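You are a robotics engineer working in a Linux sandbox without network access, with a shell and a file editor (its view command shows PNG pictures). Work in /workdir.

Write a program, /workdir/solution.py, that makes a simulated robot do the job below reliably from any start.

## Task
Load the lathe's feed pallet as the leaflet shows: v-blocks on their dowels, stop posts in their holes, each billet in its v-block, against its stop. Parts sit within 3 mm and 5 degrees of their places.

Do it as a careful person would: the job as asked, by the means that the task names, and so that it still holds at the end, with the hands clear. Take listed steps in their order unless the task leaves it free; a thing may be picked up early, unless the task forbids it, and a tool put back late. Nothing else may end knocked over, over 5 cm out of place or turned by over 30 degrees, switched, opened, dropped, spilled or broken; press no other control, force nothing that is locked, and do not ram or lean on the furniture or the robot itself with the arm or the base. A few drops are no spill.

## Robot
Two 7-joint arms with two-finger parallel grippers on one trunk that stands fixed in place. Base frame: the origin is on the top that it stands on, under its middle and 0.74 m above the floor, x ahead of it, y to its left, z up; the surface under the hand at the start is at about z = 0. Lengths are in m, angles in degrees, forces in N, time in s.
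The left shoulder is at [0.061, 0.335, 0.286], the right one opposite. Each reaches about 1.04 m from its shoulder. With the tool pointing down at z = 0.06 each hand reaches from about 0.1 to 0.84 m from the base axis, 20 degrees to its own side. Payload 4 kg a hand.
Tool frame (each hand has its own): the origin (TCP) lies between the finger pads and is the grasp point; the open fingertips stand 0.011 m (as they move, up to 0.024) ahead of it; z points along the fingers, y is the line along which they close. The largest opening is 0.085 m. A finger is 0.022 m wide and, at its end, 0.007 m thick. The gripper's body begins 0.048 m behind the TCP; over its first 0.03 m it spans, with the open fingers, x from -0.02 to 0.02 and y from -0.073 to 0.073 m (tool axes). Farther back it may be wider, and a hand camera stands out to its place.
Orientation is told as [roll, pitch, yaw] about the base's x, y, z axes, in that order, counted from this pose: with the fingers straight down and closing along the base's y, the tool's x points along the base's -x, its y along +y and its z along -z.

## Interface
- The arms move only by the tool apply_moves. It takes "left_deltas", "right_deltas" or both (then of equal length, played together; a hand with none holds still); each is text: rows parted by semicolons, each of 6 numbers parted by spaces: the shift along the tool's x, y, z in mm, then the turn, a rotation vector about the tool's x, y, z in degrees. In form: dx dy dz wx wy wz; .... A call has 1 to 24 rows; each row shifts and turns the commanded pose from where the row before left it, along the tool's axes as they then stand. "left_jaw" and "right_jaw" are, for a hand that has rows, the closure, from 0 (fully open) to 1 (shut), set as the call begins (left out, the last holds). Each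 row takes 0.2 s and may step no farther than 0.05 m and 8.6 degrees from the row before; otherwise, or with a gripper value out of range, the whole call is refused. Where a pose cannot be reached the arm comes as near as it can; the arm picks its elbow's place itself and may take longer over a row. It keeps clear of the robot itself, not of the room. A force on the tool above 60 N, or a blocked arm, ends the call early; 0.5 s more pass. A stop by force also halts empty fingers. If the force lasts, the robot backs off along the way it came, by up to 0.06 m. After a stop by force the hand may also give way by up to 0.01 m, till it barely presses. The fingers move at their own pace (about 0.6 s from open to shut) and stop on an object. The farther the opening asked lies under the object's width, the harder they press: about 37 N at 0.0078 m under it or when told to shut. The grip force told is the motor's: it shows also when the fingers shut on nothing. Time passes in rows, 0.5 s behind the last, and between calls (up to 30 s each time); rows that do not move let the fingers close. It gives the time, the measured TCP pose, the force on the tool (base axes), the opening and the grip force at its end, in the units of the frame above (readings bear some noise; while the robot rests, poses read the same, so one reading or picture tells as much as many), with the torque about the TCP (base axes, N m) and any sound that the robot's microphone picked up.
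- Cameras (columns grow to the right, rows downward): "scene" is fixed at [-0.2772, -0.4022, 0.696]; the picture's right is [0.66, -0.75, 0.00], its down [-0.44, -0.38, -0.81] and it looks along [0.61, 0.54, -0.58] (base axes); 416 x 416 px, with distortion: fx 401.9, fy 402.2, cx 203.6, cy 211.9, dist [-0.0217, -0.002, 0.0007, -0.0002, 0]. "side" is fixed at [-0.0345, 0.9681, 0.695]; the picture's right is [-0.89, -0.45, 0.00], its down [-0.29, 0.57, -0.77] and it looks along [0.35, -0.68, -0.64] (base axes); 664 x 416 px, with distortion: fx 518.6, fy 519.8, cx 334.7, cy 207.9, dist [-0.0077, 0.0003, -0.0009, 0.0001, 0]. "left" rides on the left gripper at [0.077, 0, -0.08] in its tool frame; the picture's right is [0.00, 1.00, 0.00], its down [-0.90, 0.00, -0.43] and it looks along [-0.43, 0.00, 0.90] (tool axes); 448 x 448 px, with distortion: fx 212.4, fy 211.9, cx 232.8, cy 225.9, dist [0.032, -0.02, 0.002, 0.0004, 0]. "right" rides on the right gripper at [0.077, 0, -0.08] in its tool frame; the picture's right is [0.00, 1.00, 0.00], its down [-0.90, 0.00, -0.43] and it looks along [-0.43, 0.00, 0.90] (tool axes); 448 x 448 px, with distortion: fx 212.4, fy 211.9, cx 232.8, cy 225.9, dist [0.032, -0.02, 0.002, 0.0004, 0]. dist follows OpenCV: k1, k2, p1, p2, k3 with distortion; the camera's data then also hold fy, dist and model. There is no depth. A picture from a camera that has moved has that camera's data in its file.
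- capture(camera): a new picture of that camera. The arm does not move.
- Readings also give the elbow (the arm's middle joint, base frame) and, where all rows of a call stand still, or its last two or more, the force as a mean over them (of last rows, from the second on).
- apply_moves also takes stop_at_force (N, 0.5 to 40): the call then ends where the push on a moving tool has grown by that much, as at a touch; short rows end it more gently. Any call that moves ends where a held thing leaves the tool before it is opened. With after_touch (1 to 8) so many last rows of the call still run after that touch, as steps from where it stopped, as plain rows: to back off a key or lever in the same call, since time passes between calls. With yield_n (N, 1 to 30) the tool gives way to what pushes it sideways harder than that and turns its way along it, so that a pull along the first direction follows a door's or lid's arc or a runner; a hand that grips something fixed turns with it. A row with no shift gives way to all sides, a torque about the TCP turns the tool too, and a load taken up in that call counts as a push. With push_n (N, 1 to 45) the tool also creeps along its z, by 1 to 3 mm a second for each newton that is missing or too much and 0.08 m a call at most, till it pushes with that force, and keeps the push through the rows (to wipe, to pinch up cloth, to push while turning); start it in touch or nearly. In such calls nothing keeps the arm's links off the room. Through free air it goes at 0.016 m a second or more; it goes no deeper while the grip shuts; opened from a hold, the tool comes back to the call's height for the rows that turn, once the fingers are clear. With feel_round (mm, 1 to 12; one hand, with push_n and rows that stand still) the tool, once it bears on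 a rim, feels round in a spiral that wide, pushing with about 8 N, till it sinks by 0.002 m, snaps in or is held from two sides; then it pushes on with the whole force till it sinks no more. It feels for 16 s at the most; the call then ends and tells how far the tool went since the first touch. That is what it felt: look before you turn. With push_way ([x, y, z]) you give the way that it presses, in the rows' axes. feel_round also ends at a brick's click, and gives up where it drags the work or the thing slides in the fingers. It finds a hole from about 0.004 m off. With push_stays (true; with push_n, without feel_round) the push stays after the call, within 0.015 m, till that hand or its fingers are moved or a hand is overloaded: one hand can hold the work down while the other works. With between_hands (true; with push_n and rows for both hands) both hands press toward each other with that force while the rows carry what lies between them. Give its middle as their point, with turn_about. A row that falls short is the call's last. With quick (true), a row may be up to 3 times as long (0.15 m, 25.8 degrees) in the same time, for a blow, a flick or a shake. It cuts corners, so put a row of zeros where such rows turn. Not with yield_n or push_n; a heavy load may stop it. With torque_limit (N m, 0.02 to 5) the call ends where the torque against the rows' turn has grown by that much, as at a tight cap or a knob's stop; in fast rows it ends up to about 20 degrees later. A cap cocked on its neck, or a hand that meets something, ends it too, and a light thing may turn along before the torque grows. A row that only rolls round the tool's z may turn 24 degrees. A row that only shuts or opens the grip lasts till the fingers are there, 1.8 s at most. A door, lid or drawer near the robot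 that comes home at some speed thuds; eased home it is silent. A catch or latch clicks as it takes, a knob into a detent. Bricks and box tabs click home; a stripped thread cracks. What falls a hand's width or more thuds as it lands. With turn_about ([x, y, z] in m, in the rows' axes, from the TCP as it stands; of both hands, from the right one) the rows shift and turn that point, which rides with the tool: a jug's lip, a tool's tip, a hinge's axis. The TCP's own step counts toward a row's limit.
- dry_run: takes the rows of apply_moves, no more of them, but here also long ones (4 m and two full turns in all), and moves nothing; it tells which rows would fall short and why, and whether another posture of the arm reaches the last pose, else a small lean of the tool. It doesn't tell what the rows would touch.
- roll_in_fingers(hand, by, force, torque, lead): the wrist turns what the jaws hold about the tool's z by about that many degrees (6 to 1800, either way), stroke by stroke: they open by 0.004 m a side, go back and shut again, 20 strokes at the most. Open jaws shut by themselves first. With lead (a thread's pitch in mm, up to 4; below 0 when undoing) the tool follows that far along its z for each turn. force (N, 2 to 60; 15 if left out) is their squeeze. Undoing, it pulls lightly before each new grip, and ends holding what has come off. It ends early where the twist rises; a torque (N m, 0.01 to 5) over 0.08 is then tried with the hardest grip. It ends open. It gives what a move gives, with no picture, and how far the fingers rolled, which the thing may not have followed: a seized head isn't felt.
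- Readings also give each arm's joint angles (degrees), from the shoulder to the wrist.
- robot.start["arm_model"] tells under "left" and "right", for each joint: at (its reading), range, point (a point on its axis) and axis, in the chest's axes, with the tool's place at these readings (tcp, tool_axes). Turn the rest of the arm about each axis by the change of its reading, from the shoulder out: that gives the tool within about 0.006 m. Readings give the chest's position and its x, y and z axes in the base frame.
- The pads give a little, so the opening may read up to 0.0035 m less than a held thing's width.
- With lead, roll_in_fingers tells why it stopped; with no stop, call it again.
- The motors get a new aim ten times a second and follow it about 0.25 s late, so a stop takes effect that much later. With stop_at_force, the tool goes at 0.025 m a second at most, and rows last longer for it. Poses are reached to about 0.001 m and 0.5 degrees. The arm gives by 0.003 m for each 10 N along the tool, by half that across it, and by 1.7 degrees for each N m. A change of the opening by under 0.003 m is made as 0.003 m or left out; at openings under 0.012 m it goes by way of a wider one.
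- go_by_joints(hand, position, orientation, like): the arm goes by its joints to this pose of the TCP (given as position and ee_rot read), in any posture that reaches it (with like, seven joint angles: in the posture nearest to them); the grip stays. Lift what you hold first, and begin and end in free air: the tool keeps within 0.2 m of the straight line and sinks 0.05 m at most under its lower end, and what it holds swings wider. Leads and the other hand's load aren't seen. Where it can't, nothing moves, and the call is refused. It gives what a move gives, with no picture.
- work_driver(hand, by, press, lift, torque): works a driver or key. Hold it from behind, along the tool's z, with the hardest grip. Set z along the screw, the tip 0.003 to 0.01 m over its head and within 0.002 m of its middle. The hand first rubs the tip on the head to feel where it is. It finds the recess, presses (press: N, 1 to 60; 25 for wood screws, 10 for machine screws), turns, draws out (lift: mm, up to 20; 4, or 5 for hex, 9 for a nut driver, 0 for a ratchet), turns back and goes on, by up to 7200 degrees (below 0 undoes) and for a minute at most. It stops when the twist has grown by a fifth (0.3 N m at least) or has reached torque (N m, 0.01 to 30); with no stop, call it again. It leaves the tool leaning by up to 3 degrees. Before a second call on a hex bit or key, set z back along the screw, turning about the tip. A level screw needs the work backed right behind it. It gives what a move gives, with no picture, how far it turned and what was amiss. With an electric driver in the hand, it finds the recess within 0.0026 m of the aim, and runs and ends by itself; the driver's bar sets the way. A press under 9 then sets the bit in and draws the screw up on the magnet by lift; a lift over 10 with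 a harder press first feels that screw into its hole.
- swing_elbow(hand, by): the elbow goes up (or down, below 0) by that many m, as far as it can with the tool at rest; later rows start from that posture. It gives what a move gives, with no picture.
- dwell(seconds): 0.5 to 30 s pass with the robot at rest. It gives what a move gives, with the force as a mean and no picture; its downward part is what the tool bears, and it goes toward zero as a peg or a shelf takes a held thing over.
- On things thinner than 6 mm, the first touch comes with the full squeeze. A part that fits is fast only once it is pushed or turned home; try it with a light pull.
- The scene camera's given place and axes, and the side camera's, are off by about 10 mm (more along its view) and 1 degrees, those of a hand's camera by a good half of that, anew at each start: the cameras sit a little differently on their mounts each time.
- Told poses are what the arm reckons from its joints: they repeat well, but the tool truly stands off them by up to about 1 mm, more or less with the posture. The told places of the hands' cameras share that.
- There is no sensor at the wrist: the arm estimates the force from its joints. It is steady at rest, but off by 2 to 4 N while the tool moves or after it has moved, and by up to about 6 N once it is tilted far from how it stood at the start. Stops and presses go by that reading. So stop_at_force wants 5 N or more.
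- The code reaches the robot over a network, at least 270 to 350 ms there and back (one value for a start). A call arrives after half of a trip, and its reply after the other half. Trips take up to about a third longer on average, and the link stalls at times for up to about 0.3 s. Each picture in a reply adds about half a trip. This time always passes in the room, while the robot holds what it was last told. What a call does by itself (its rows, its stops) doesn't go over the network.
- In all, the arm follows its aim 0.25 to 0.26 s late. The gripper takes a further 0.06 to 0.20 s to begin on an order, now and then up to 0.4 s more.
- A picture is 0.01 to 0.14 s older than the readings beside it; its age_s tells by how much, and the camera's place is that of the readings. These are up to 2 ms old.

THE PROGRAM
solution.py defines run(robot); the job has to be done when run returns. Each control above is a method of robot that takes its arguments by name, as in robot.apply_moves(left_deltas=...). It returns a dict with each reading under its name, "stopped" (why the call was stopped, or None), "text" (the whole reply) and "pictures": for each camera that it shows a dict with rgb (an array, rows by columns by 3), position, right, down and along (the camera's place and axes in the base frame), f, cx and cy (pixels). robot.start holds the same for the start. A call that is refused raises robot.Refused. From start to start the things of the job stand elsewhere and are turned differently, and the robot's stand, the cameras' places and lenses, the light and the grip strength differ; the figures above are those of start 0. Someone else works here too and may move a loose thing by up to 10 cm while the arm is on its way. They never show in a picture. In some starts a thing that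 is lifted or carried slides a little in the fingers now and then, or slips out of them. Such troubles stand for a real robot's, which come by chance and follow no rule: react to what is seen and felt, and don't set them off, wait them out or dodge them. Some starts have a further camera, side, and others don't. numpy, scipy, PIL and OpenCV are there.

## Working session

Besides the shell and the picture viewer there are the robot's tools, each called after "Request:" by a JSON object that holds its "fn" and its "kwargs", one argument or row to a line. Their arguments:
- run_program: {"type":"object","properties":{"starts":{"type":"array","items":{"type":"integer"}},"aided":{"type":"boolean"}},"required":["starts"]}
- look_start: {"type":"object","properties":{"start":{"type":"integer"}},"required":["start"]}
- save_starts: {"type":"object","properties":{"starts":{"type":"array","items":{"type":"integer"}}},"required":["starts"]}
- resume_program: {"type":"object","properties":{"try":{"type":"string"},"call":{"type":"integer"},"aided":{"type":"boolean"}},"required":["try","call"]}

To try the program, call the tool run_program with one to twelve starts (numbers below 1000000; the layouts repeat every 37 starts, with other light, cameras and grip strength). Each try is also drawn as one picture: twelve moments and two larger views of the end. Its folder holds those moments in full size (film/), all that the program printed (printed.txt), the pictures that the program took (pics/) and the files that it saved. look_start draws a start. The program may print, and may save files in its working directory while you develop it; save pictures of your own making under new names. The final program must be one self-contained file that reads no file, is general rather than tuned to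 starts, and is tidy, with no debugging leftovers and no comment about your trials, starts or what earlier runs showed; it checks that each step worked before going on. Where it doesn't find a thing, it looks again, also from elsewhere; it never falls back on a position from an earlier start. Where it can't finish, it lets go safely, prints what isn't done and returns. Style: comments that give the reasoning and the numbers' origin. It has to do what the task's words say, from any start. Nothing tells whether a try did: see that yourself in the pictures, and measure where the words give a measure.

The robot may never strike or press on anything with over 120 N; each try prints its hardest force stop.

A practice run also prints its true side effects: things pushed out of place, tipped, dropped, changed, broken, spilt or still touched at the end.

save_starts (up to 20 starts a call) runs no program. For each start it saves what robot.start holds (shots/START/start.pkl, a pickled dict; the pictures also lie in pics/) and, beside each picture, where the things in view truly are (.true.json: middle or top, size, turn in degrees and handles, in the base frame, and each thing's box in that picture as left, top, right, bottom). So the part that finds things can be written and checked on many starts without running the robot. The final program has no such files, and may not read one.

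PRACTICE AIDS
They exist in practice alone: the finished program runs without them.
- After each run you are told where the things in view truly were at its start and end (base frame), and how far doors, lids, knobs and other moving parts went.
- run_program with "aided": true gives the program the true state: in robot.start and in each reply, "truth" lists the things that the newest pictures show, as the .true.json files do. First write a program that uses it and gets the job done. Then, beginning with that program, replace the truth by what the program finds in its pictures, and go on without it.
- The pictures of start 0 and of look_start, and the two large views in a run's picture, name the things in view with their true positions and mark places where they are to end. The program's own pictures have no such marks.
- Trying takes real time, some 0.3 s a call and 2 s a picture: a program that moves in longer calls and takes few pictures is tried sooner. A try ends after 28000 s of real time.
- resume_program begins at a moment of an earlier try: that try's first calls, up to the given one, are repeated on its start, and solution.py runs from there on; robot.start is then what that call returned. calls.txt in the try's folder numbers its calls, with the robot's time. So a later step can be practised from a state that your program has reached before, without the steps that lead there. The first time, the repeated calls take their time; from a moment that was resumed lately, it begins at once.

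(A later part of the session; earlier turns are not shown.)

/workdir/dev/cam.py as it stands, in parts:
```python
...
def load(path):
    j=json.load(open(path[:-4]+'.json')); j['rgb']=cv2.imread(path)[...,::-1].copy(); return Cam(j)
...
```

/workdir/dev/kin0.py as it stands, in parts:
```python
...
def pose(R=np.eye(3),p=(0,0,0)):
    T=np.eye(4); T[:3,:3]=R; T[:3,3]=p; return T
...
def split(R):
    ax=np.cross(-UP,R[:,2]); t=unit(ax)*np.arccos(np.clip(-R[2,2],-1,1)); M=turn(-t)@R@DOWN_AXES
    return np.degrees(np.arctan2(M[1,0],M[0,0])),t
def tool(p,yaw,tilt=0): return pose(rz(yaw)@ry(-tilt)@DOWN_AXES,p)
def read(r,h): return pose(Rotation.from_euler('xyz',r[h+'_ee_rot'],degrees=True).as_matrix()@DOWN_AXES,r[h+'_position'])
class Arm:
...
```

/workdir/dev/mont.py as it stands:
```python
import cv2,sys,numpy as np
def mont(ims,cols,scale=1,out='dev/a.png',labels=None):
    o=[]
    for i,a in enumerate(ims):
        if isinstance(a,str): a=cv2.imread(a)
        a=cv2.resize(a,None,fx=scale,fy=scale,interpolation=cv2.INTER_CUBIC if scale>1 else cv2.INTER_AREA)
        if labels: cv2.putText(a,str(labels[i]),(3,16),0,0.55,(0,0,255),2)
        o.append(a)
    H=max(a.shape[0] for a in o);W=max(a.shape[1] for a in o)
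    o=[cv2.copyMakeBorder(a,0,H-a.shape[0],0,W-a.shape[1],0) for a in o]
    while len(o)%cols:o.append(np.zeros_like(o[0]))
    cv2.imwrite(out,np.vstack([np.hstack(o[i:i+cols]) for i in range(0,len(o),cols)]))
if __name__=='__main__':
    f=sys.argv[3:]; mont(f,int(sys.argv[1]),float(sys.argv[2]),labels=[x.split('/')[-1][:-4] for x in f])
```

View /workdir/dev/a.png

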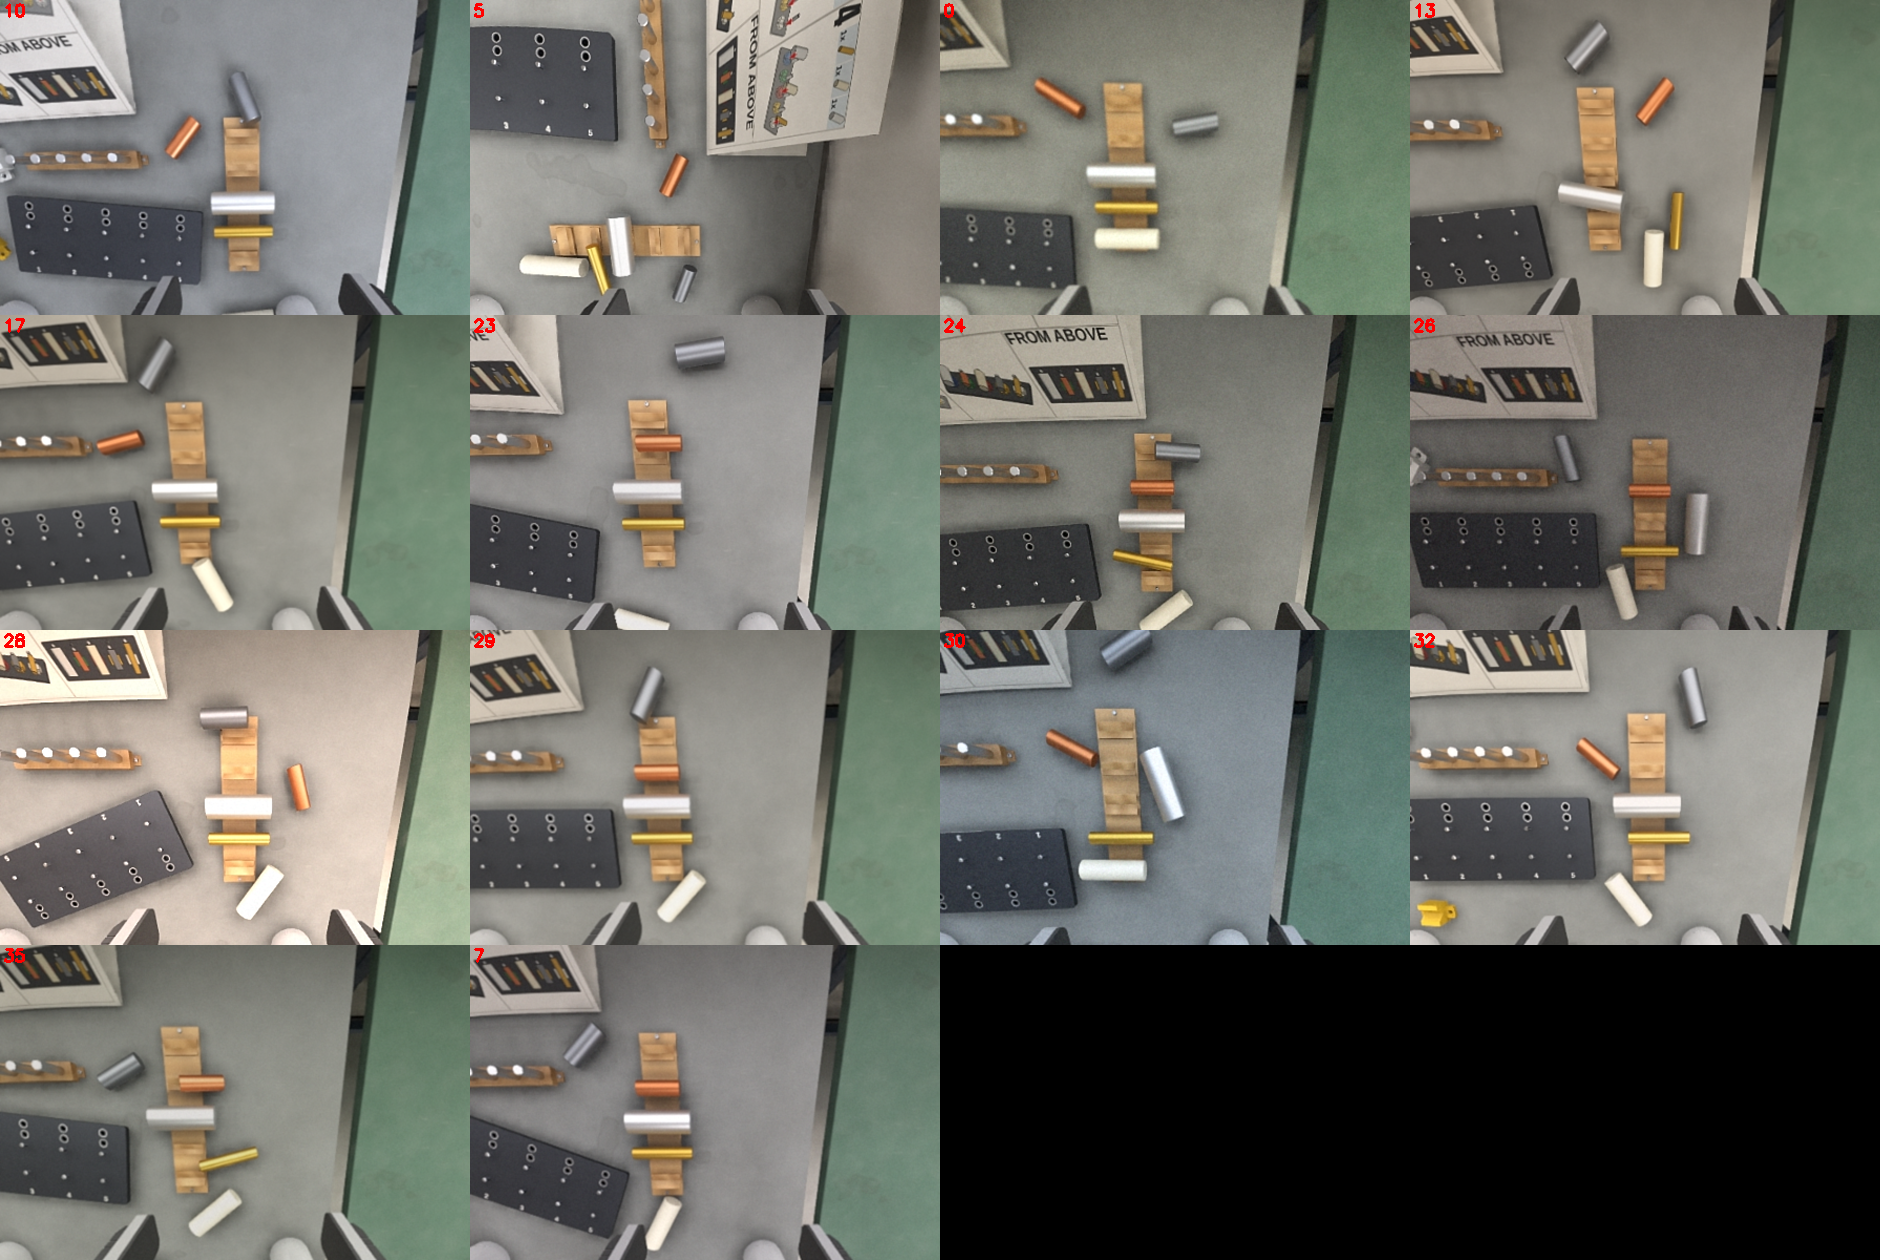

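```bash
cd /workdir
cat > dev/parts/a_head.py <<'E'
"""Load the lathe's feed pallet: five v-blocks, five stop posts, five billets.

Everything is found with the two hand cameras, by fitting the edges of solid
models to the pictures.  Each part is then fetched with a grip chosen for reach
and clearance, measured again in the fingers above its place, set down against
a force limit and inspected.  Lengths are in m, angles in degrees, forces in N.
"""
import itertools
from functools import lru_cache

import cv2
import numpy as np
from scipy.ndimage import maximum_filter
from scipy.spatial import ConvexHull
from scipy.spatial.transform import Rotation

E
cat > dev/parts/b_geom.py <<'E'
# ------------------------------------------------------------------ geometry

X, Y, Z = np.eye(3)
inv = np.linalg.inv
norm = np.linalg.norm


def unit(v):
    return np.asarray(v, float) / np.maximum(norm(v, axis=-1, keepdims=True), 1e-12)


def wrap(angle):
    return (angle + 180) % 360 - 180


def heading(v):
    return np.degrees(np.arctan2(v[1], v[0]))


def angle_about(a, b, axis):
    return np.degrees(np.arctan2(np.cross(a, b) @ axis, a @ b))


def shift(*offset):
    T = np.eye(4)
    T[:3, 3] = np.ravel(offset)
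    return T


def turn(vector):
    """Pose that turns by a rotation vector in degrees."""
    T = np.eye(4)
    T[:3, :3] = cv2.Rodrigues(np.radians(np.asarray(vector, float)))[0]
    return T


def twist(T):
    """Shift and rotation vector of a pose, as six numbers."""
    return np.r_[T[:3, 3], Rotation.from_matrix(T[:3, :3]).as_rotvec(degrees=True)]


def untwist(six):
    T = turn(six[3:])
    T[:3, 3] = six[:3]
    return T


def carry(T, points):
    return points @ T[:3, :3].T + T[:3, 3]


def apart(A, B):
    """Distance and angle between two poses."""
    six = twist(inv(A) @ B)
    return norm(six[:3]), norm(six[3:])


def box(xs, ys, zs):
    return np.array(list(itertools.product(xs, ys, zs)), float)


def circle(radius, z, x=0.0, y=0.0, count=24):
    a = np.linspace(0, 2 * np.pi, count, endpoint=False)
    return np.c_[x + radius * np.cos(a), y + radius * np.sin(a), np.full(count, z)]


def drum(radius, low, high, x=0.0, y=0.0):
    return np.vstack([circle(radius, z, x, y, 16) for z in (low, high)])


class Shape:
    """A rigid thing: convex solids for hiding and clearance, edges for fitting."""

    def __init__(self, *solids):
        self.solids = solids
        self.planes = [np.unique(ConvexHull(s).equations.round(6), axis=0) for s in solids]
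        self.corners = np.vstack(solids)
        self.middle = (self.corners.min(0) + self.corners.max(0)) / 2
        self.radius = norm(self.corners - self.middle, axis=1).max()
        self.edges = np.empty((0, 9))   # point, direction, way to the brighter side (or 0)
        self.barrel = None              # radius, bottom and top of a round side along z
        self._skin = None

    def add_line(self, *corners, step=0.003):
        """Straight edges; their ends are left out, as corners are rounded."""
        for a, b in zip(np.array(corners[:-1]), np.array(corners[1:])):
            count = max(1, round(norm(b - a) / step) - 1)
            for k in np.arange(1, count + 1) / (count + 1):
                self.edges = np.vstack([self.edges, np.r_[a + k * (b - a), unit(b - a), 0, 0, 0]])

    def add_circle(self, radius, z, x=0.0, y=0.0, bright=0, count=16):
        """A level round edge; bright is 1 where its outside is brighter, -1 its inside."""
        out = circle(1, 0, count=count)
        rows = np.c_[circle(radius, z, x, y, count), np.cross(Z, out), bright * out]
        self.edges = np.vstack([self.edges, rows])

    def outline(self, eye):
        """The edges, with the two lines along which a round side turns away from eye."""
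        if self.barrel is None:
            return self.edges
        radius, low, high = self.barrel
        spread = np.degrees(np.arccos(radius / max(norm(eye[:2]), 1.01 * radius)))
        heights = np.linspace(low, high, int((high - low) / 0.003) + 2)[1:-1]
        rows = np.zeros((2, len(heights), 9))
        for row, a in zip(rows, np.radians(heading(eye) + np.array([-spread, spread]))):
            row[:, :2], row[:, 2], row[:, 5] = (radius * np.cos(a), radius * np.sin(a)), heights, 1
        return np.vstack([self.edges, *rows])

    def distance(self, points):
        """How far points lie outside (never overestimated); below 0 inside."""
        return np.min([(points @ p[:, :3].T + p[:, 3]).max(1) for p in self.planes], axis=0)

    def hides(self, eye, points, grow):
        """Which points the shape, grown by a margin, hides from eye."""
        hidden = np.zeros(len(points), bool)
        for p in self.planes:
            outside = p[:, :3] @ eye + p[:, 3] - grow
            rate = (points - eye) @ p[:, :3].T + 1e-12
            crossing = -outside / rate
            enter = np.where(rate < 0, crossing, 0).max(1)
            leave = np.where(rate > 0, crossing, 1).min(1)
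            hidden |= enter < np.minimum(leave, 1)
        return hidden

    @property
    def skin(self):
        """Points on the surface, about a fifth of each solid's size apart."""
        if self._skin is None:
            weights = np.array([w for w in itertools.product(range(6), repeat=3) if sum(w) == 5]) / 5
            parts = []
            for solid in self.solids:
                points = (weights @ solid[ConvexHull(solid).simplices]).reshape(-1, 3)
                cell = np.clip(np.ptp(solid, axis=0) / 4, 0.002, 0.012)
                parts.append(points[np.unique(np.round(points / cell), axis=0, return_index=True)[1]])
            points = np.vstack(parts)
            self._skin = points[self.distance(points) > -1e-4]
        return self._skin


E
cat > dev/parts/c_shapes.py <<'E'
# ---------------------------------------------------------------- the things
# Sizes were measured on close pictures of the parts and by touching the bench.

PLATE_TOP = 0.018
DOWEL_TOP = 0.030
PITCH = 0.076                    # between the pallet's stations, along its x
BLOCK_Y = -0.003                 # a v-block's middle on the pallet; its dowels are LUG either side
LUG = 0.028
NEAR_HOLE, FAR_HOLE = 0.045, 0.065
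GROOVE = 0.014                   # height of the foot of the 90 degree groove in a v-block
POST_RADIUS, POST_LENGTH, SPIGOT = 0.008, 0.065, 0.015
RACK_TOP, RACK_PITCH = 0.020, 0.044

# The leaflet's plan, stations 1 to 5: v-block and its height; billet, its length and diameter.
PLAN = [("blue", 0.033, "aluminium", 0.120, 0.045),
        ("green", 0.026, "copper", 0.080, 0.028),
        ("red", 0.031, "nylon", 0.120, 0.040),
        ("yellow", 0.028, "steel", 0.080, 0.032),
        ("white", 0.025, "brass", 0.120, 0.025)]


def pallet_shape():
    """Origin on the bench under the middle; x from station 1 to 5, y toward the holes."""
    length, width = 0.196, 0.083
    stations = PITCH * np.arange(-2, 3)
    dowels = list(itertools.product(stations, (BLOCK_Y - LUG, BLOCK_Y + LUG)))
    shape = Shape(box((-length, length), (-width, width), (0, PLATE_TOP)),
                  *(drum(0.004, PLATE_TOP, DOWEL_TOP, x, y) for x, y in dowels))
    rim = [(-length, -width), (length, -width), (length, width), (-length, width), (-length, -width)]
    for z in (0, PLATE_TOP):
        shape.add_line(*((x, y, z) for x, y in rim), step=0.012)
    for x, y in itertools.product(stations, (NEAR_HOLE, FAR_HOLE)):     # the white rings
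        shape.add_circle(0.0086, PLATE_TOP, x, y, bright=-1)
        shape.add_circle(0.0056, PLATE_TOP, x, y, bright=1)
    return shape


def block_shape(height):
    """Origin under the middle; the groove and the two lugs lie along y."""
    side, end, lug_side, lug_end, lug_top = 0.024, 0.020, 0.015, 0.037, 0.006
    mouth = height - GROOVE
    halves = [np.array([(s * x, y, z) for y in (-end, end) for x, z in
                        ((0, 0), (side, 0), (side, height), (mouth, height), (0, GROOVE))]) for s in (-1, 1)]
    shape = Shape(*halves, box((-lug_side, lug_side), (-lug_end, lug_end), (0, lug_top)))
    for s, t in itertools.product((-1, 1), repeat=2):
        def line(*corners):
            shape.add_line(*((s * x, t * y, z) for x, y, z in corners))
        line((0, end, GROOVE), (mouth, end, height), (side, end, height), (side, end, 0), (lug_side, end, 0))
        for x, z in ((side, 0), (side, height), (mouth, height)):
            line((x, 0, z), (x, end, z))
        for z in (0, lug_top):
            line((lug_side, end, z), (lug_side, lug_end - 0.002, z))
            line((lug_side - 0.002, lug_end, z), (0, lug_end, z))
    for y in (-LUG, LUG):
        shape.add_circle(0.0045, lug_top, 0, y, bright=1)
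    return shape


def billet_shape(length, diameter):
    """Origin in the middle, axis along z."""
    shape = Shape(drum(diameter / 2, -length / 2, length / 2))
    shape.barrel = (diameter / 2, -length / 2, length / 2)
    for z in (-length / 2, length / 2):
        shape.add_circle(diameter / 2 - 0.0003, z, count=32)
    return shape


def post_shape():
    """Origin at the shoulder that the post stands on, axis along z, spigot below."""
    top = POST_LENGTH - SPIGOT
    shape = Shape(drum(POST_RADIUS, 0, top), drum(0.005, -SPIGOT, 0))
    shape.barrel = (POST_RADIUS, 0, top)
    for z in (0, top):
        shape.add_circle(POST_RADIUS - 0.0003, z, count=20)
    return shape


def fingertip(gap):
    """How far the fingertips stand ahead of the TCP: they swing on 57 mm links."""
    return np.sqrt(0.05715 ** 2 - (gap / 2 - 0.0049) ** 2) - 0.0326


@lru_cache(maxsize=None)
def hand_shape(gap_mm):
    """The gripper, its camera and the wrist, in the tool frame."""
    pad, tip = gap_mm / 2000, fingertip(gap_mm / 1000)
    finger = [(pad, tip), (pad + 0.007, tip), (pad + 0.012, tip - 0.009),
              (pad + 0.015, tip - 0.038), (pad, tip - 0.038)]
    knuckle = [(pad + 0.002, tip - 0.038), (pad + 0.015, tip - 0.038), (pad + 0.031, tip - 0.047),
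               (pad + 0.031, tip - 0.056), (pad + 0.002, tip - 0.056)]
    links = [(pad + 0.001, tip - 0.052), (pad + 0.031, tip - 0.052), (0.068, -0.070),
             (0.068, -0.093), (0.006, -0.080)]
    solids = [np.array([(x, s * y, z) for x in (-half, half) for y, z in profile])
              for s in (-1, 1) for profile, half in ((finger, 0.011), (knuckle, 0.014), (links, 0.020))]
    palm = np.vstack([box((-0.02, 0.02), (-0.02, 0.02), (-0.062,)), drum(0.039, -0.145, -0.085)])
    return Shape(*solids, palm,
                 box((-0.060, -0.035), (-0.022, 0.022), (-0.118, -0.075)),     # box opposite the camera
                 box((0.030, 0.078), (-0.047, 0.047), (-0.175, -0.135)),       # the wrist's own sensor head
                 drum(0.040, -0.340, -0.145),
                 box((0.035, 0.102), (-0.022, 0.022), (-0.112, -0.072)))       # camera on its bracket


@lru_cache(maxsize=None)
def finger_shape(gap_mm):
    """The part of the hand that its own camera sees."""
    return Shape(*hand_shape(gap_mm).solids[:7])


E
cat > dev/parts/d_view.py <<'E'
# -------------------------------------------------------------------- seeing

# The hand camera in the tool frame as the robot tells it; calibrate() finds the true offset.
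CAMERA = shift(0.0772, 0, -0.080) @ turn(-25.52 * Y) @ turn(90 * Z)


class View:
    """A hand camera's picture, with where the hand stood and what it held."""

    def __init__(self, picture, gap, mount, held=None):
        told = shift(picture["position"])
        axes = np.array([picture[k] for k in ("right", "down", "along")], float).T
        told[:3, :3] = Rotation.from_matrix(axes).as_matrix()
        self.hand = told @ inv(CAMERA)
        self.mount = mount                # shared with the arm, so that calibration reaches older views
        self.fingers = finger_shape(round(gap * 1000))
        self.held = held                  # (shape, pose in the tool frame) or None
        self.focal = np.array([picture["f"], picture.get("fy", picture["f"])])
        self.centre = np.array([picture["cx"], picture["cy"]])
        self.dist = np.array(picture.get("dist", np.zeros(5)), float)
        self.rgb = cv2.GaussianBlur(np.asarray(picture["rgb"], np.float32), (0, 0), 0.5)
        self.size = np.array(self.rgb.shape[1::-1])

    @property
    def eye(self):
        return self.hand @ self.mount

    def pixels(self, points):
        """Where points of the camera's frame show."""
        x, y = (points[:, :2] / np.maximum(points[:, 2:], 1e-3)).T
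        k1, k2, p1, p2, k3 = self.dist
        r = np.minimum(x * x + y * y, 2.5)          # the lens model holds only within the picture
        gain = 1 + r * (k1 + r * (k2 + r * k3))
        return self.centre + self.focal * np.c_[x * gain + 2 * p1 * x * y + p2 * (r + 2 * x * x),
                                                y * gain + 2 * p2 * x * y + p1 * (r + 2 * y * y)]

    def project(self, points):
        return self.pixels(carry(inv(self.eye), points))

    def sees(self, points, others=()):
        """Which points of the base frame are in the picture and not behind fingers or others."""
        uv = self.project(points)
        seen = ((uv > 3) & (uv < self.size - 4)).all(1)
        eye = self.eye[:3, 3]
        screens = [(self.fingers, self.hand), *others]
        if self.held:
            screens.append((self.held[0], self.hand @ self.held[1]))
        for shape, T in screens:
            # only sight lines that pass through the thing's bounding sphere need the exact test
            toward, rays = carry(T, shape.middle) - eye, points - eye
            along = np.clip(rays @ toward / (rays * rays).sum(1), 0, 1)
            near = seen & (norm(rays * along[:, None] - toward, axis=1) < shape.radius + 0.002)
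            if near.any():
                back = inv(T)
                seen[near] = ~shape.hides(carry(back, eye), carry(back, points[near]), 0.0012)
        return seen


def sample(image, uv):
    """Image values at positions given as an array of rows by columns by 2."""
    return cv2.remap(image, np.asarray(uv, np.float32), None, cv2.INTER_LINEAR, None, cv2.BORDER_REPLICATE)


STEP = 0.5          # pixels between the samples across an edge


def edge_profiles(view, shape, placed, steps, others, reach):
    """Contrast across each visible model edge, and how each parameter would move that edge.

    placed is the shape's pose in the camera's frame; steps are the same after a
    small change of each parameter in turn.
    """
    eye = inv(placed)[:3, 3]
    edges = shape.outline(eye)
    edges = edges[~shape.hides(eye, edges[:, :3], -0.0005)]
    edges = edges[view.sees(carry(view.eye @ placed, edges[:, :3]), others)]
    if not len(edges):
        return np.empty((0, int(2 * reach / STEP) + 1)), np.empty((0, len(steps)))
    points = edges[:, :3]
    uv = view.pixels(carry(placed, points))
    along = unit(view.pixels(carry(placed, points + 1e-4 * edges[:, 3:6])) - uv)
    across = along[:, ::-1] * [1, -1]
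    sign = np.sign(((view.pixels(carry(placed, points + 1e-4 * edges[:, 6:])) - uv) * across).sum(1))
    offsets = np.arange(-reach - 1, reach + 1 + STEP / 2, STEP)
    line = uv[:, None] + offsets[:, None] * across[:, None]
    colours = sum(sample(view.rgb, line + k * along[:, None]) for k in (-1, 0, 1)) / 3
    rise = colours[:, 4:] - colours[:, :-4]
    # Contrast is judged against the local brightness, so that dim and bright pictures read alike.
    contrast = norm(rise, axis=2) / (norm(colours, axis=2).mean(1, keepdims=True) + 60)
    contrast[sign[:, None] * rise.sum(2) < 0] = 0
    moves = np.array([((view.pixels(carry(T, points)) - uv) * across).sum(1) for T in steps]).T
    return contrast, moves


def strength(contrast):
    """0 for picture grain, near 1 for any real edge, so that no single edge outvotes the rest."""
    return contrast ** 2 / (contrast ** 2 + 0.07 ** 2)


def fit_edges(views, shape, place, count, others=(), search=True):
    """Fit parameters so that the shape's edges fall on edges of the pictures.

    place(parameters, view) is the shape's pose in that camera's frame.  The
    parameters are scaled so that 1 is their expected size.  Returns them, the
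    share of visible edge points that found an edge, and the number of these points.
    """
    def measure(x, reach):
        parts = [edge_profiles(v, shape, place(x, v), [place(x + 0.01 * e, v) for e in np.eye(count)],
                               others, reach) for v in views]
        return np.vstack([p[0] for p in parts]), np.vstack([p[1] for p in parts]) / 0.01

    x = np.zeros(count)
    contrast, moves = measure(x, 2)
    if len(moves) < 12:
        return x, 0.0, len(moves)
    random = np.random.default_rng(0)
    for spread in (1.0, 0.35) if search else ():
        # Try many poses on the stored profiles; blurred profiles give wide basins first.
        reach = int(np.clip(2.5 * spread * np.median(norm(moves, axis=1)), 3, 30))
        contrast, moves = measure(x, reach)
        if len(moves) < 12:
            return x, 0.0, len(moves)
        votes = strength(contrast)
        votes = (votes - 0.5 * votes.mean(1, keepdims=True)).astype(np.float32)
        best = np.zeros((1, count))
        for scale in spread * np.array([1, 0.45, 0.2, 0.09]):
            soft = np.pad(cv2.GaussianBlur(votes, (0, 1), max(0.6, 0.2 * reach * scale / spread) / STEP),
                          ((0, 0), (1, 1)))
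            tries = best[random.integers(len(best), size=500)] + scale * random.normal(size=(500, count))
            tries = np.vstack([best, tries])
            index = np.clip(np.rint((tries @ moves.T + reach) / STEP) + 1, 0, soft.shape[1] - 1).astype(int)
            worth = soft[np.arange(len(soft)), index].mean(1) - 0.002 * ((x + tries) ** 2).sum(1)
            best = tries[np.argsort(-worth)[:10]]
        x = x + best[0]
    for width in (1.5, 1.0, 0.6, 0.5):
        contrast, moves = measure(x, 3)
        if len(moves) < 12:
            return x, 0.0, len(moves)
        before, here, after = contrast[:, :-2], contrast[:, 1:-1], contrast[:, 2:]
        offset = STEP * (np.arange(here.shape[1]) + 1
                         + (after - before) / np.maximum(2 * (2 * here - before - after), 1e-6)) - 3
        weight = np.where((here > before) & (here >= after), strength(here), 0)
        pick = (np.arange(len(here)), (weight / (1 + (offset / (2 * width)) ** 2)).argmax(1))
        offset, weight = np.clip(offset[pick], -4, 4), weight[pick]
        step = np.zeros(count)
        for _ in range(4):
            w = weight / (1 + ((offset - moves @ step) / width) ** 2) ** 2
            step = np.linalg.solve(moves.T @ (w[:, None] * moves) + np.eye(count), moves.T @ (w * offset) - x)
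        x = x + step
    support = weight * np.exp(-((offset - moves @ step) / 1.3) ** 2)
    return x, support.mean(), len(support)


def fit_pose(views, shape, start, doubt, others=(), search=True, axes=None):
    """Refine a pose.  doubt is its uncertainty along and about axes (the base's if left out)."""
    free = np.flatnonzero(doubt)
    scale = np.diag(doubt)[free]
    frame = np.eye(4) if axes is None else axes.copy()
    frame[:3, 3] = carry(start, shape.middle)
    rest = inv(frame) @ start

    def moved(x):
        return frame @ untwist(x @ scale) @ rest

    back = {view: inv(view.eye) for view in views}
    x, support, points = fit_edges(views, shape, lambda x, v: back[v] @ moved(x), len(free), others, search)
    return moved(x), support, points


E
cat > dev/lib.py <<'E'
import glob,pickle,sys,json,time
sys.path.insert(0,'/workdir/dev')
from mont import mont
for _f in sorted(glob.glob('/workdir/dev/parts/*.py')): exec(compile(open(_f).read(),_f,'exec'))
def draw(view,items,sc=3,crop=True,others=(),pad=14):
    im=cv2.resize(view.rgb[...,::-1].clip(0,255).astype(np.uint8),None,fx=sc,fy=sc,interpolation=cv2.INTER_CUBIC); alls=[]
    for shape,T in items:
        eye=carry(inv(T),view.eye[:3,3]); e=shape.outline(eye)[:,:3] if len(shape.edges) else shape.skin
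        e=e[~shape.hides(eye,e,-0.0005)]; p=carry(T,e)
        if len(shape.edges): p=p[view.sees(p,others)]
        uv=view.project(p); alls.append(uv)
        for u,v in (uv+.5)*sc-.5:
            if abs(u)<9999 and abs(v)<9999: cv2.circle(im,(int(round(u)),int(round(v))),1,(255,0,255),-1)
    if crop:
        uv=np.vstack(alls)
        if len(uv):
            a=np.clip(uv.min(0)-pad,0,440).astype(int)*sc; b=np.clip(uv.max(0)+pad,8,448).astype(int)*sc; im=im[a[1]:b[1],a[0]:b[0]]
    return im
def truth(s):
    T={}
    for f in glob.glob(f'/workdir/shots/{s}/pics/*.true.json'):
        for t in json.load(open(f))['things']: T[(t['name'],tuple(t['centre']))]=t
    return list(T.values())
def tpose(t):
    c=np.array(t['centre']); n=t['name']
    if 'billet' in n: return shift(c)@turn(t['yaw']*Z)@turn(90*Y)
    if 'post' in n: return shift(c[0],c[1],t['foot_top_z'][0]+SPIGOT)
    return shift(c[0],c[1],t['foot_top_z'][0])@turn(t['yaw']*Z)
E
python3 - <<'E'
exec(open('dev/lib.py').read())
S=pickle.load(open('runs/005_start0/shots.pkl','rb')); mount=CAMERA.copy()
V=[View(s[2]['pictures']['left'],0.0853,mount) for s in S]
T={t['name'].split()[0]:tpose(t) for t in truth(0)}
pal=pallet_shape(); sc=np.array([.004]*3+[.5]*3+[.003,.003,.001,1,.1,.1])
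t0=time.time()
f=lambda x:(CAMERA@untwist((x*sc)[:6]),T['pallet']@untwist((x*sc)[[6,7,8,10,11,9]]))
x,s,n=fit_edges(V[:9],pal,lambda x,v:inv(v.hand@f(x)[0])@f(x)[1],12); print((x*sc*np.array([1e3]*3+[17.45]*3+[1e3]*3+[1]*3)).round(2),s,n,time.time()-t0)
mount[:]=f(x)[0]; P=f(x)[1]
for v in V[:9]:
    Q,s,n=fit_pose([v],pal,P,[.003,.003,.001,0,0,1]); print((twist(inv(P)@Q)*[1e3,1e3,1e3,1,1,1]).round(2),round(s,2),n)
ims=[]
for i,n in enumerate(['yellow','green','blue','white','red']):
    sh=block_shape([p[1] for p in PLAN if p[0]==n][0]); vs=V[10+4*i:14+4*i]
    Q,s,k=fit_pose(vs,sh,T[n],[.003,.003,.001,0,0,3]); print(n,(twist(inv(T[n])@Q)*[1e3,1e3,1e3,1,1,1]).round(2),round(s,2),k)
    if n in('yellow','blue'): ims+=[draw(v,[(sh,Q)],4) for v in vs]
mont(ims,4)
S=pickle.load(open('runs/006_start0/shots.pkl','rb'))
a=[View(s[2]['pictures'][s[1]],float(s[0]) if s[0]!='hand' else .085,mount if s[1]=='left' else CAMERA) for s in S]
ims=[draw(v,[(v.fingers,v.hand)],1,False) for v in (a[0],a[2],a[4])]+[draw(a[9],[(hand_shape(51),shift(.35,.2,.12)@turn(180*Y))],2,True)]
cv2.imwrite('dev/b.png',cv2.imread('dev/a.png')); mont(ims,4); A=cv2.imread('dev/a.png');B=cv2.imread('dev/b.png'); mont([B,A],1)
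E
```

```text
[ 1.73 -1.65 -1.22  4.99  2.66 -2.24  0.44  0.13  1.34 -0.05  0.01 -0.04] 0.8681745571793968 3048 0.42713117599487305
[ 0.22  0.1  -0.38  0.    0.    0.01] 0.85 410
[-0.05 -0.05  0.09  0.    0.    0.02] 0.91 401
[ 0.13 -0.18  0.32  0.    0.    0.02] 0.87 251
[ 0.06 -0.2   0.15  0.    0.    0.04] 0.88 235
[-0.08  0.1  -0.17  0.    0.    0.04] 0.89 316
[ 0.04 -0.01  0.2  -0.   -0.   -0.04] 0.9 314
[-0.4   0.16 -0.06 -0.   -0.   -0.18] 0.82 385
[-0.23 -0.13 -0.1  -0.   -0.   -0.12] 0.88 346
[ 0.04 -0.05 -0.25 -0.   -0.   -0.02] 0.86 391
yellow [-0.11 -0.56  0.51  0.    0.   -0.47] 0.74 648
green [-0.23 -0.78  0.28  0.    0.   -0.36] 0.71 644
blue [-0.2  -0.05  0.49  0.    0.    0.5 ] 0.71 668
white [-0.69  0.24  0.59  0.    0.   -0.13] 0.75 619
red [-0.86 -0.18  0.72  0.    0.   -0.49] 0.73 643
```

View /workdir/dev/a.png

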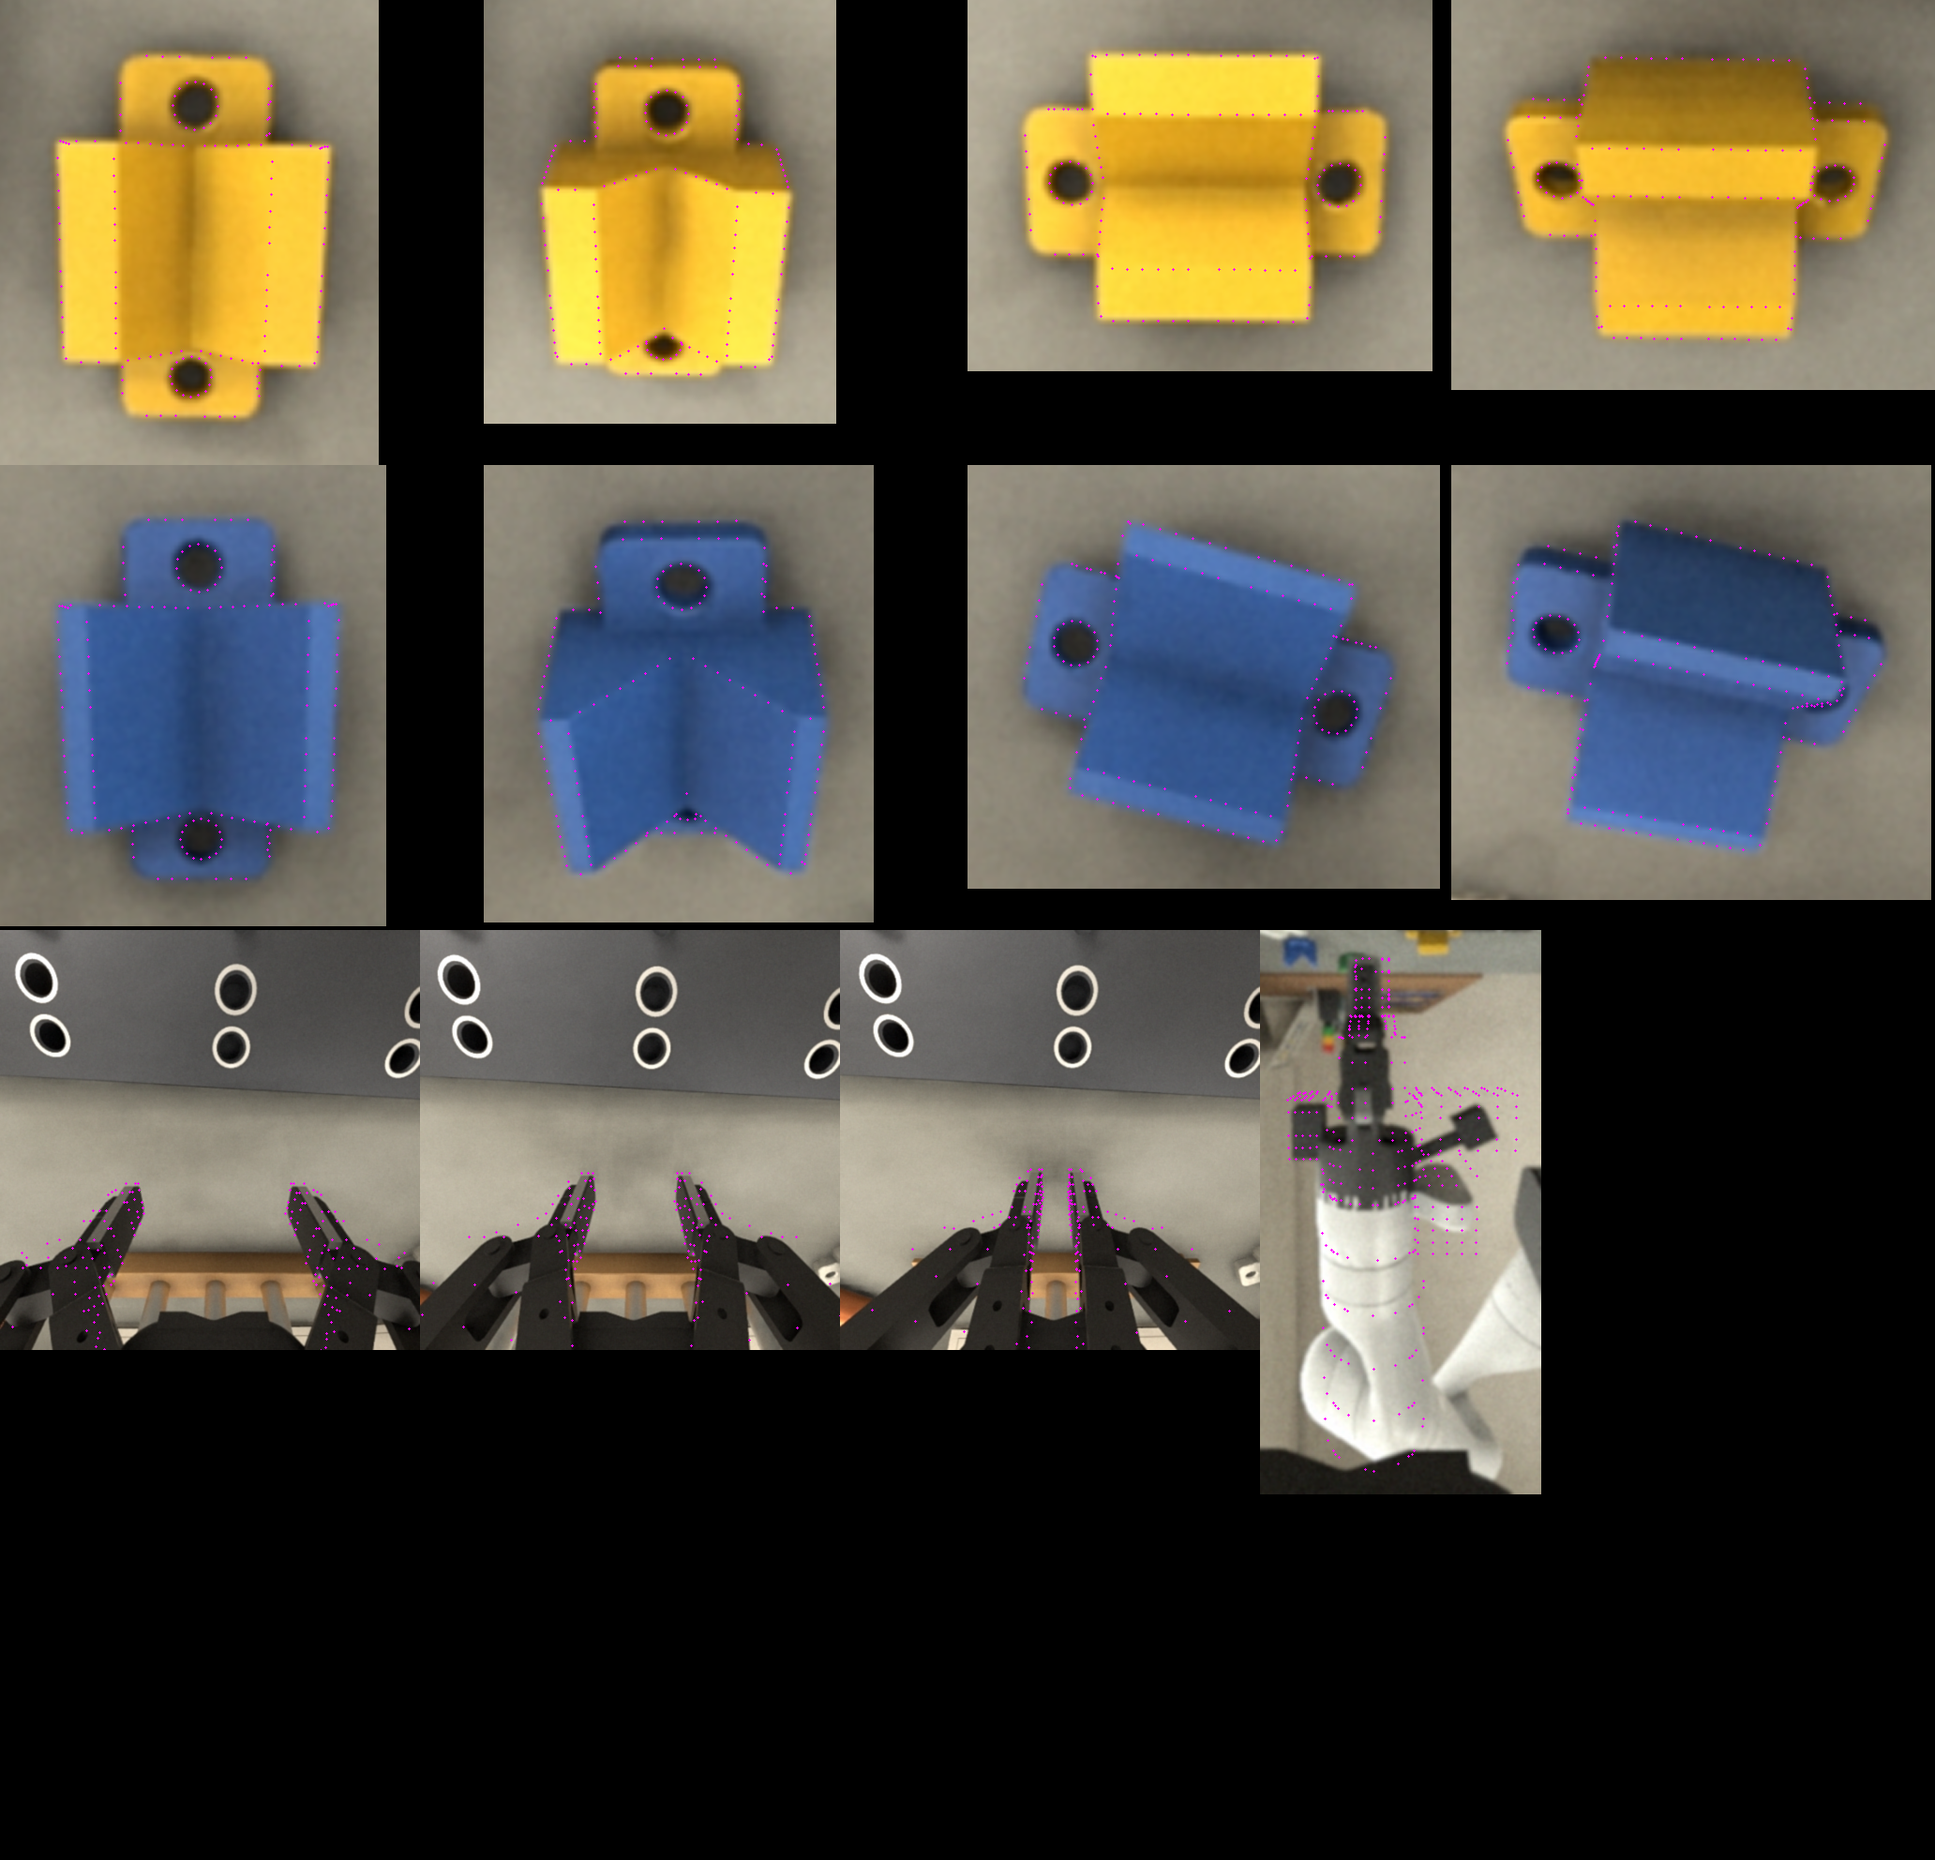

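```bash
cd /workdir
cat > dev/data.py <<'E'
exec(open('/workdir/dev/lib.py').read())
def dataset():
    for f in sorted(glob.glob('/workdir/runs/00[78]*/shots.pkl')):
        s=int(f.split('start')[1].split('/')[0]); S=pickle.load(open(f,'rb')); M={h:CAMERA.copy() for h in('left','right')}
        V=[]
        for tag,h,p,gap,_ in S:
            v=View(p,gap,M[h]); v.tag=tag; v.side=h; V.append(v)
        yield s,V,M,truth(s)
def truecal(V,M,T):
    P=[tpose(t) for t in T if 'pallet' in t['name']][0]; pal=pallet_shape(); out=[]
    for h in M:
        vs=[v for v in V if v.side==h and v.tag=='calib']
        sc=np.array([.004]*3+[.5]*3+[.002,.002,.0005,.5]); f=lambda x:(CAMERA@untwist((x*sc)[:6]),P@untwist(np.r_[(x*sc)[6:9],0,0,x[9]*sc[9]]))
        x,s,n=fit_edges(vs,pal,lambda x,v:inv(v.hand@f(x)[0])@f(x)[1],10); M[h][:]=f(x)[0]; out.append(((x*sc*np.array([1e3]*3+[1]*3+[1e3]*3+[1])).round(1),round(s,2)))
    return out
E
python3 - <<'E'
exec(open('dev/data.py').read())
from collections import defaultdict
st=defaultdict(list)
for s,V,M,T in dataset():
    print(s,*[f'{a} {b}' for a,b in truecal(V,M,T)])
    for h in M:
        vs=[v for v in V if v.side==h and v.tag=='survey']
        g=box(np.arange(.1,.5,.01),np.arange(-.3,.5,.01),[0]); C=[]
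        for v in vs:
            c=np.log(sample(v.rgb,v.project(g)[None])[0]+4); c[~v.sees(g)]=np.nan; C.append(c)
        C=np.array(C); F=np.array([[1,-1,0],[0,1,-1],[1/3]*3]).T; ref=np.nanmedian((C@F).reshape(-1,3),0)
        if s in(0,26,28): print('   expo',[round(np.nanmedian(C[i,:,1]-C[2,:,1]),2) for i in range(4)],ref.round(2))
        for t in T:
            n=t['name'].split()[0]; P=tpose(t)
            if 'billet' in t['name']:
                L,D=t['size'][:2]; pts=np.array(t['centre'])+box([-.3*L,0,.3*L],[-.35*D,-.17*D,0,.17*D,.35*D],[0])@turn(t['yaw']*Z)[:3,:3].T
            elif 'block' in t['name']: pts=carry(P,box([-.016,-.008,.008,.016],[-.012,0,.012],[.018]))
            elif 'pallet' in n: pts=carry(P,box([-.11,-.04,.04,.11],[-.05,0],[.018]))
            else: n='wood'; pts=np.array(t['centre'])*[1,1,0]+[0,0,.02]+turn(t['yaw']*Z)[:3,0]*np.array([[.02],[-.02]])*(1 if 1 else 0)
            for v in vs:
                d=np.array(t['centre'])-v.eye[:3,3]
                if v.sees(pts).all() and norm(d[:2])<.3: st[n].append(np.log(sample(v.rgb,v.project(pts)[None])[0]+4)@F-ref)
for n,a in st.items():
    m=np.array([np.median(x,0) for x in a]); p=np.vstack(a)
    print(n.ljust(10),len(a),'pix',*[np.percentile(p[:,k],[5,50,95]).round(2) for k in range(3)],'| med',*[np.percentile(m[:,k],[2,98]).round(2) for k in range(3)])
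E
```

```text
10 [ 0.5 -1.3  0.3 -0.1 -0.4 -0.3 -0.9 -0.1  0.  -0.1] 0.82 [-7.8  2.4 -3.2 -0.   0.1  0.6 -0.8  0.2 -0.1  0.4] 0.81
5 [ 1.2 -0.   0.5  0.1 -0.6 -0.3  0.3  0.4  0.   0. ] 0.83 [ 1.  -4.7  5.1 -1.1 -0.2 -0.1 -0.7  0.5  0.1  0. ] 0.83
0 [ 1.3 -2.4  0.1  0.2  0.3 -0.   0.3  0.2  0.  -0.1] 0.87 [ 3.6 -0.9  6.2 -0.1 -0.  -0.3  0.1  1.1  0.1 -0.2] 0.8
   expo [np.float32(-0.02), np.float32(-0.0), np.float32(0.0), np.float32(-0.09)] [0.04 0.11 5.05]
   expo [np.float32(-0.06), np.float32(-0.07), np.float32(0.0), np.float32(-0.03)] [-0.    0.09  4.88]
13 [ 4.2 -4.5  1.5 -0.2 -0.1  0.4  0.   0.7  0.1  0.4] 0.71 [-1.1  0.6 -5.2 -0.1 -0.   0.2  1.  -0.3 -0.1  0.3] 0.79
17 [ 0.2 -0.5 -0.8  0.   0.3 -0.3 -0.9  0.5 -0.  -0.3] 0.86 [  2.4   2.3 -10.   -0.6  -0.2   0.2   1.   -0.1  -0.2   0.2] 0.85
23 [ 4.8 -4.8 11.  -0.4 -0.2 -0.2  0.1 -0.1  0.2  0. ] 0.82 [ 7.3 -1.8  3.8 -0.   0.2 -0.1  0.8  0.8  0.1 -0.1] 0.85
24 [-0.4  3.   0.9  0.2  0.5  0.3  0.3  1.3 -0.   0.1] 0.85 [ 0.8  1.3 10.3  0.9 -0.4  0.   0.3  0.4  0.1  0.2] 0.81
26 [ 4.6 -1.7  4.6  0.2 -0.2 -0.2 -0.7  0.7  0.1  0.1] 0.85 [  0.9  -6.6 -10.9   0.1  -0.1  -0.2   0.2   0.9  -0.1  -0.1] 0.85
   expo [np.float32(-0.06), np.float32(-0.06), np.float32(0.0), np.float32(-0.07)] [-0.04  0.02  4.62]
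   expo [np.float32(0.11), np.float32(0.06), np.float32(0.0), np.float32(0.11)] [0.03 0.03 4.51]
28 [ 3.   1.6  2.8 -0.5 -0.   0.1 -2.4  0.5  0.   0.1] 0.84 [ 1.7  2.5  4.2  0.2 -0.2 -0.  -0.1  1.2  0.   0.1] 0.84
   expo [np.float32(0.04), np.float32(0.05), np.float32(0.0), np.float32(0.06)] [0.05 0.05 5.05]
   expo [np.float32(-0.05), np.float32(-0.06), np.float32(0.0), np.float32(-0.06)] [0.08 0.07 5.09]
29 [-4.9 -0.9  2.6 -0.1  0.4  0.4 -0.1  0.4  0.1  0.1] 0.86 [-2.6  5.8 -0.9  0.2 -0.4  0.4  1.2  0.3 -0.1  0.5] 0.83
30 [-5.8 -1.3 -3.3  0.6 -0.3 -0.2 -0.9  0.8 -0.  -0.3] 0.82 [ 1.  -1.6  2.9  0.6  0.3  0.1 -0.3  2.3  0.1 -0.2] 0.22
32 [ 1.7  2.8  5.   0.3  0.3 -0.2 -0.5  0.8  0.  -0.2] 0.83 [ 1.4 -0.6  5.9 -0.3  0.2  0.3 -0.3  0.9  0.1  0.3] 0.85
35 [ 2.5 -2.7  9.7  0.4 -0.1 -0.5  0.2  0.7  0.1 -0.3] 0.82 [ 2.4  6.5 -0.4 -0.3  0.4  0.3  0.3 -0.5 -0.   0.1] 0.84
7 [-1.1  0.4 -5.9  0.2 -0.2 -0.1  1.4 -0.1 -0.1 -0.1] 0.86 [-4.4 -0.8 -7.4 -0.2  0.  -0.1 -0.3 -0.2 -0.1 -0.2] 0.85
pallet     48 pix [-0.04 -0.02 -0.01] [-0.11 -0.09 -0.07] [-0.65 -0.43 -0.25] | med [-0.03 -0.01] [-0.1  -0.08] [-0.61 -0.22]
blue       36 pix [-0.54 -0.43 -0.37] [-0.62 -0.54 -0.49] [-0.57 -0.23 -0.08] | med [-0.53 -0.38] [-0.6 -0.5] [-0.45 -0.08]
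wood       315 pix [0.01 0.22 0.26] [-0.02  0.26  0.34] [-0.21  0.03  0.49] | med [0.03 0.25] [0.01 0.34] [-0.24  0.41]
green      14 pix [-0.77 -0.66 -0.58] [0.38 0.43 0.5 ] [-0.65 -0.31 -0.1 ] | med [-0.68 -0.59] [0.39 0.44] [-0.38 -0.18]
copper     68 pix [0.22 0.46 0.57] [0.25 0.39 0.49] [-0.58 -0.01  0.32] | med [0.29 0.52] [0.33 0.46] [-0.36  0.22]
red        8 pix [0.86 0.97 1.14] [0.03 0.07 0.11] [-0.7  -0.44 -0.22] | med [0.9  1.05] [0.05 0.09] [-0.51 -0.28]
yellow     37 pix [0.07 0.22 0.27] [0.88 1.13 1.51] [-0.32  0.02  0.19] | med [0.07 0.24] [0.92 1.21] [-0.1   0.17]
white      51 pix [-0.04  0.01  0.03] [-0.05  0.    0.01] [0.38 0.53 0.7 ] | med [-0.03  0.03] [-0.07  0.01] [0.45 0.65]
aluminium  63 pix [-0.03  0.01  0.09] [-0.07 -0.01  0.07] [0.04 0.46 0.73] | med [-0.07  0.03] [-0.07  0.02] [0.25 0.73]
steel      60 pix [-0.02 -0.01  0.03] [-0.07 -0.05 -0.01] [-0.46  0.15  0.43] | med [-0.02  0.  ] [-0.06 -0.03] [-0.51  0.34]
brass      52 pix [0.02 0.2  0.29] [0.42 0.74 0.95] [-0.46  0.03  0.36] | med [0.   0.25] [0.5  0.86] [-0.31  0.24]
nylon      37 pix [-0.08  0.02  0.05] [-0.07  0.04  0.08] [0.4  0.56 0.7 ] | med [-0.08  0.05] [-0.07  0.07] [0.46 0.75]
```

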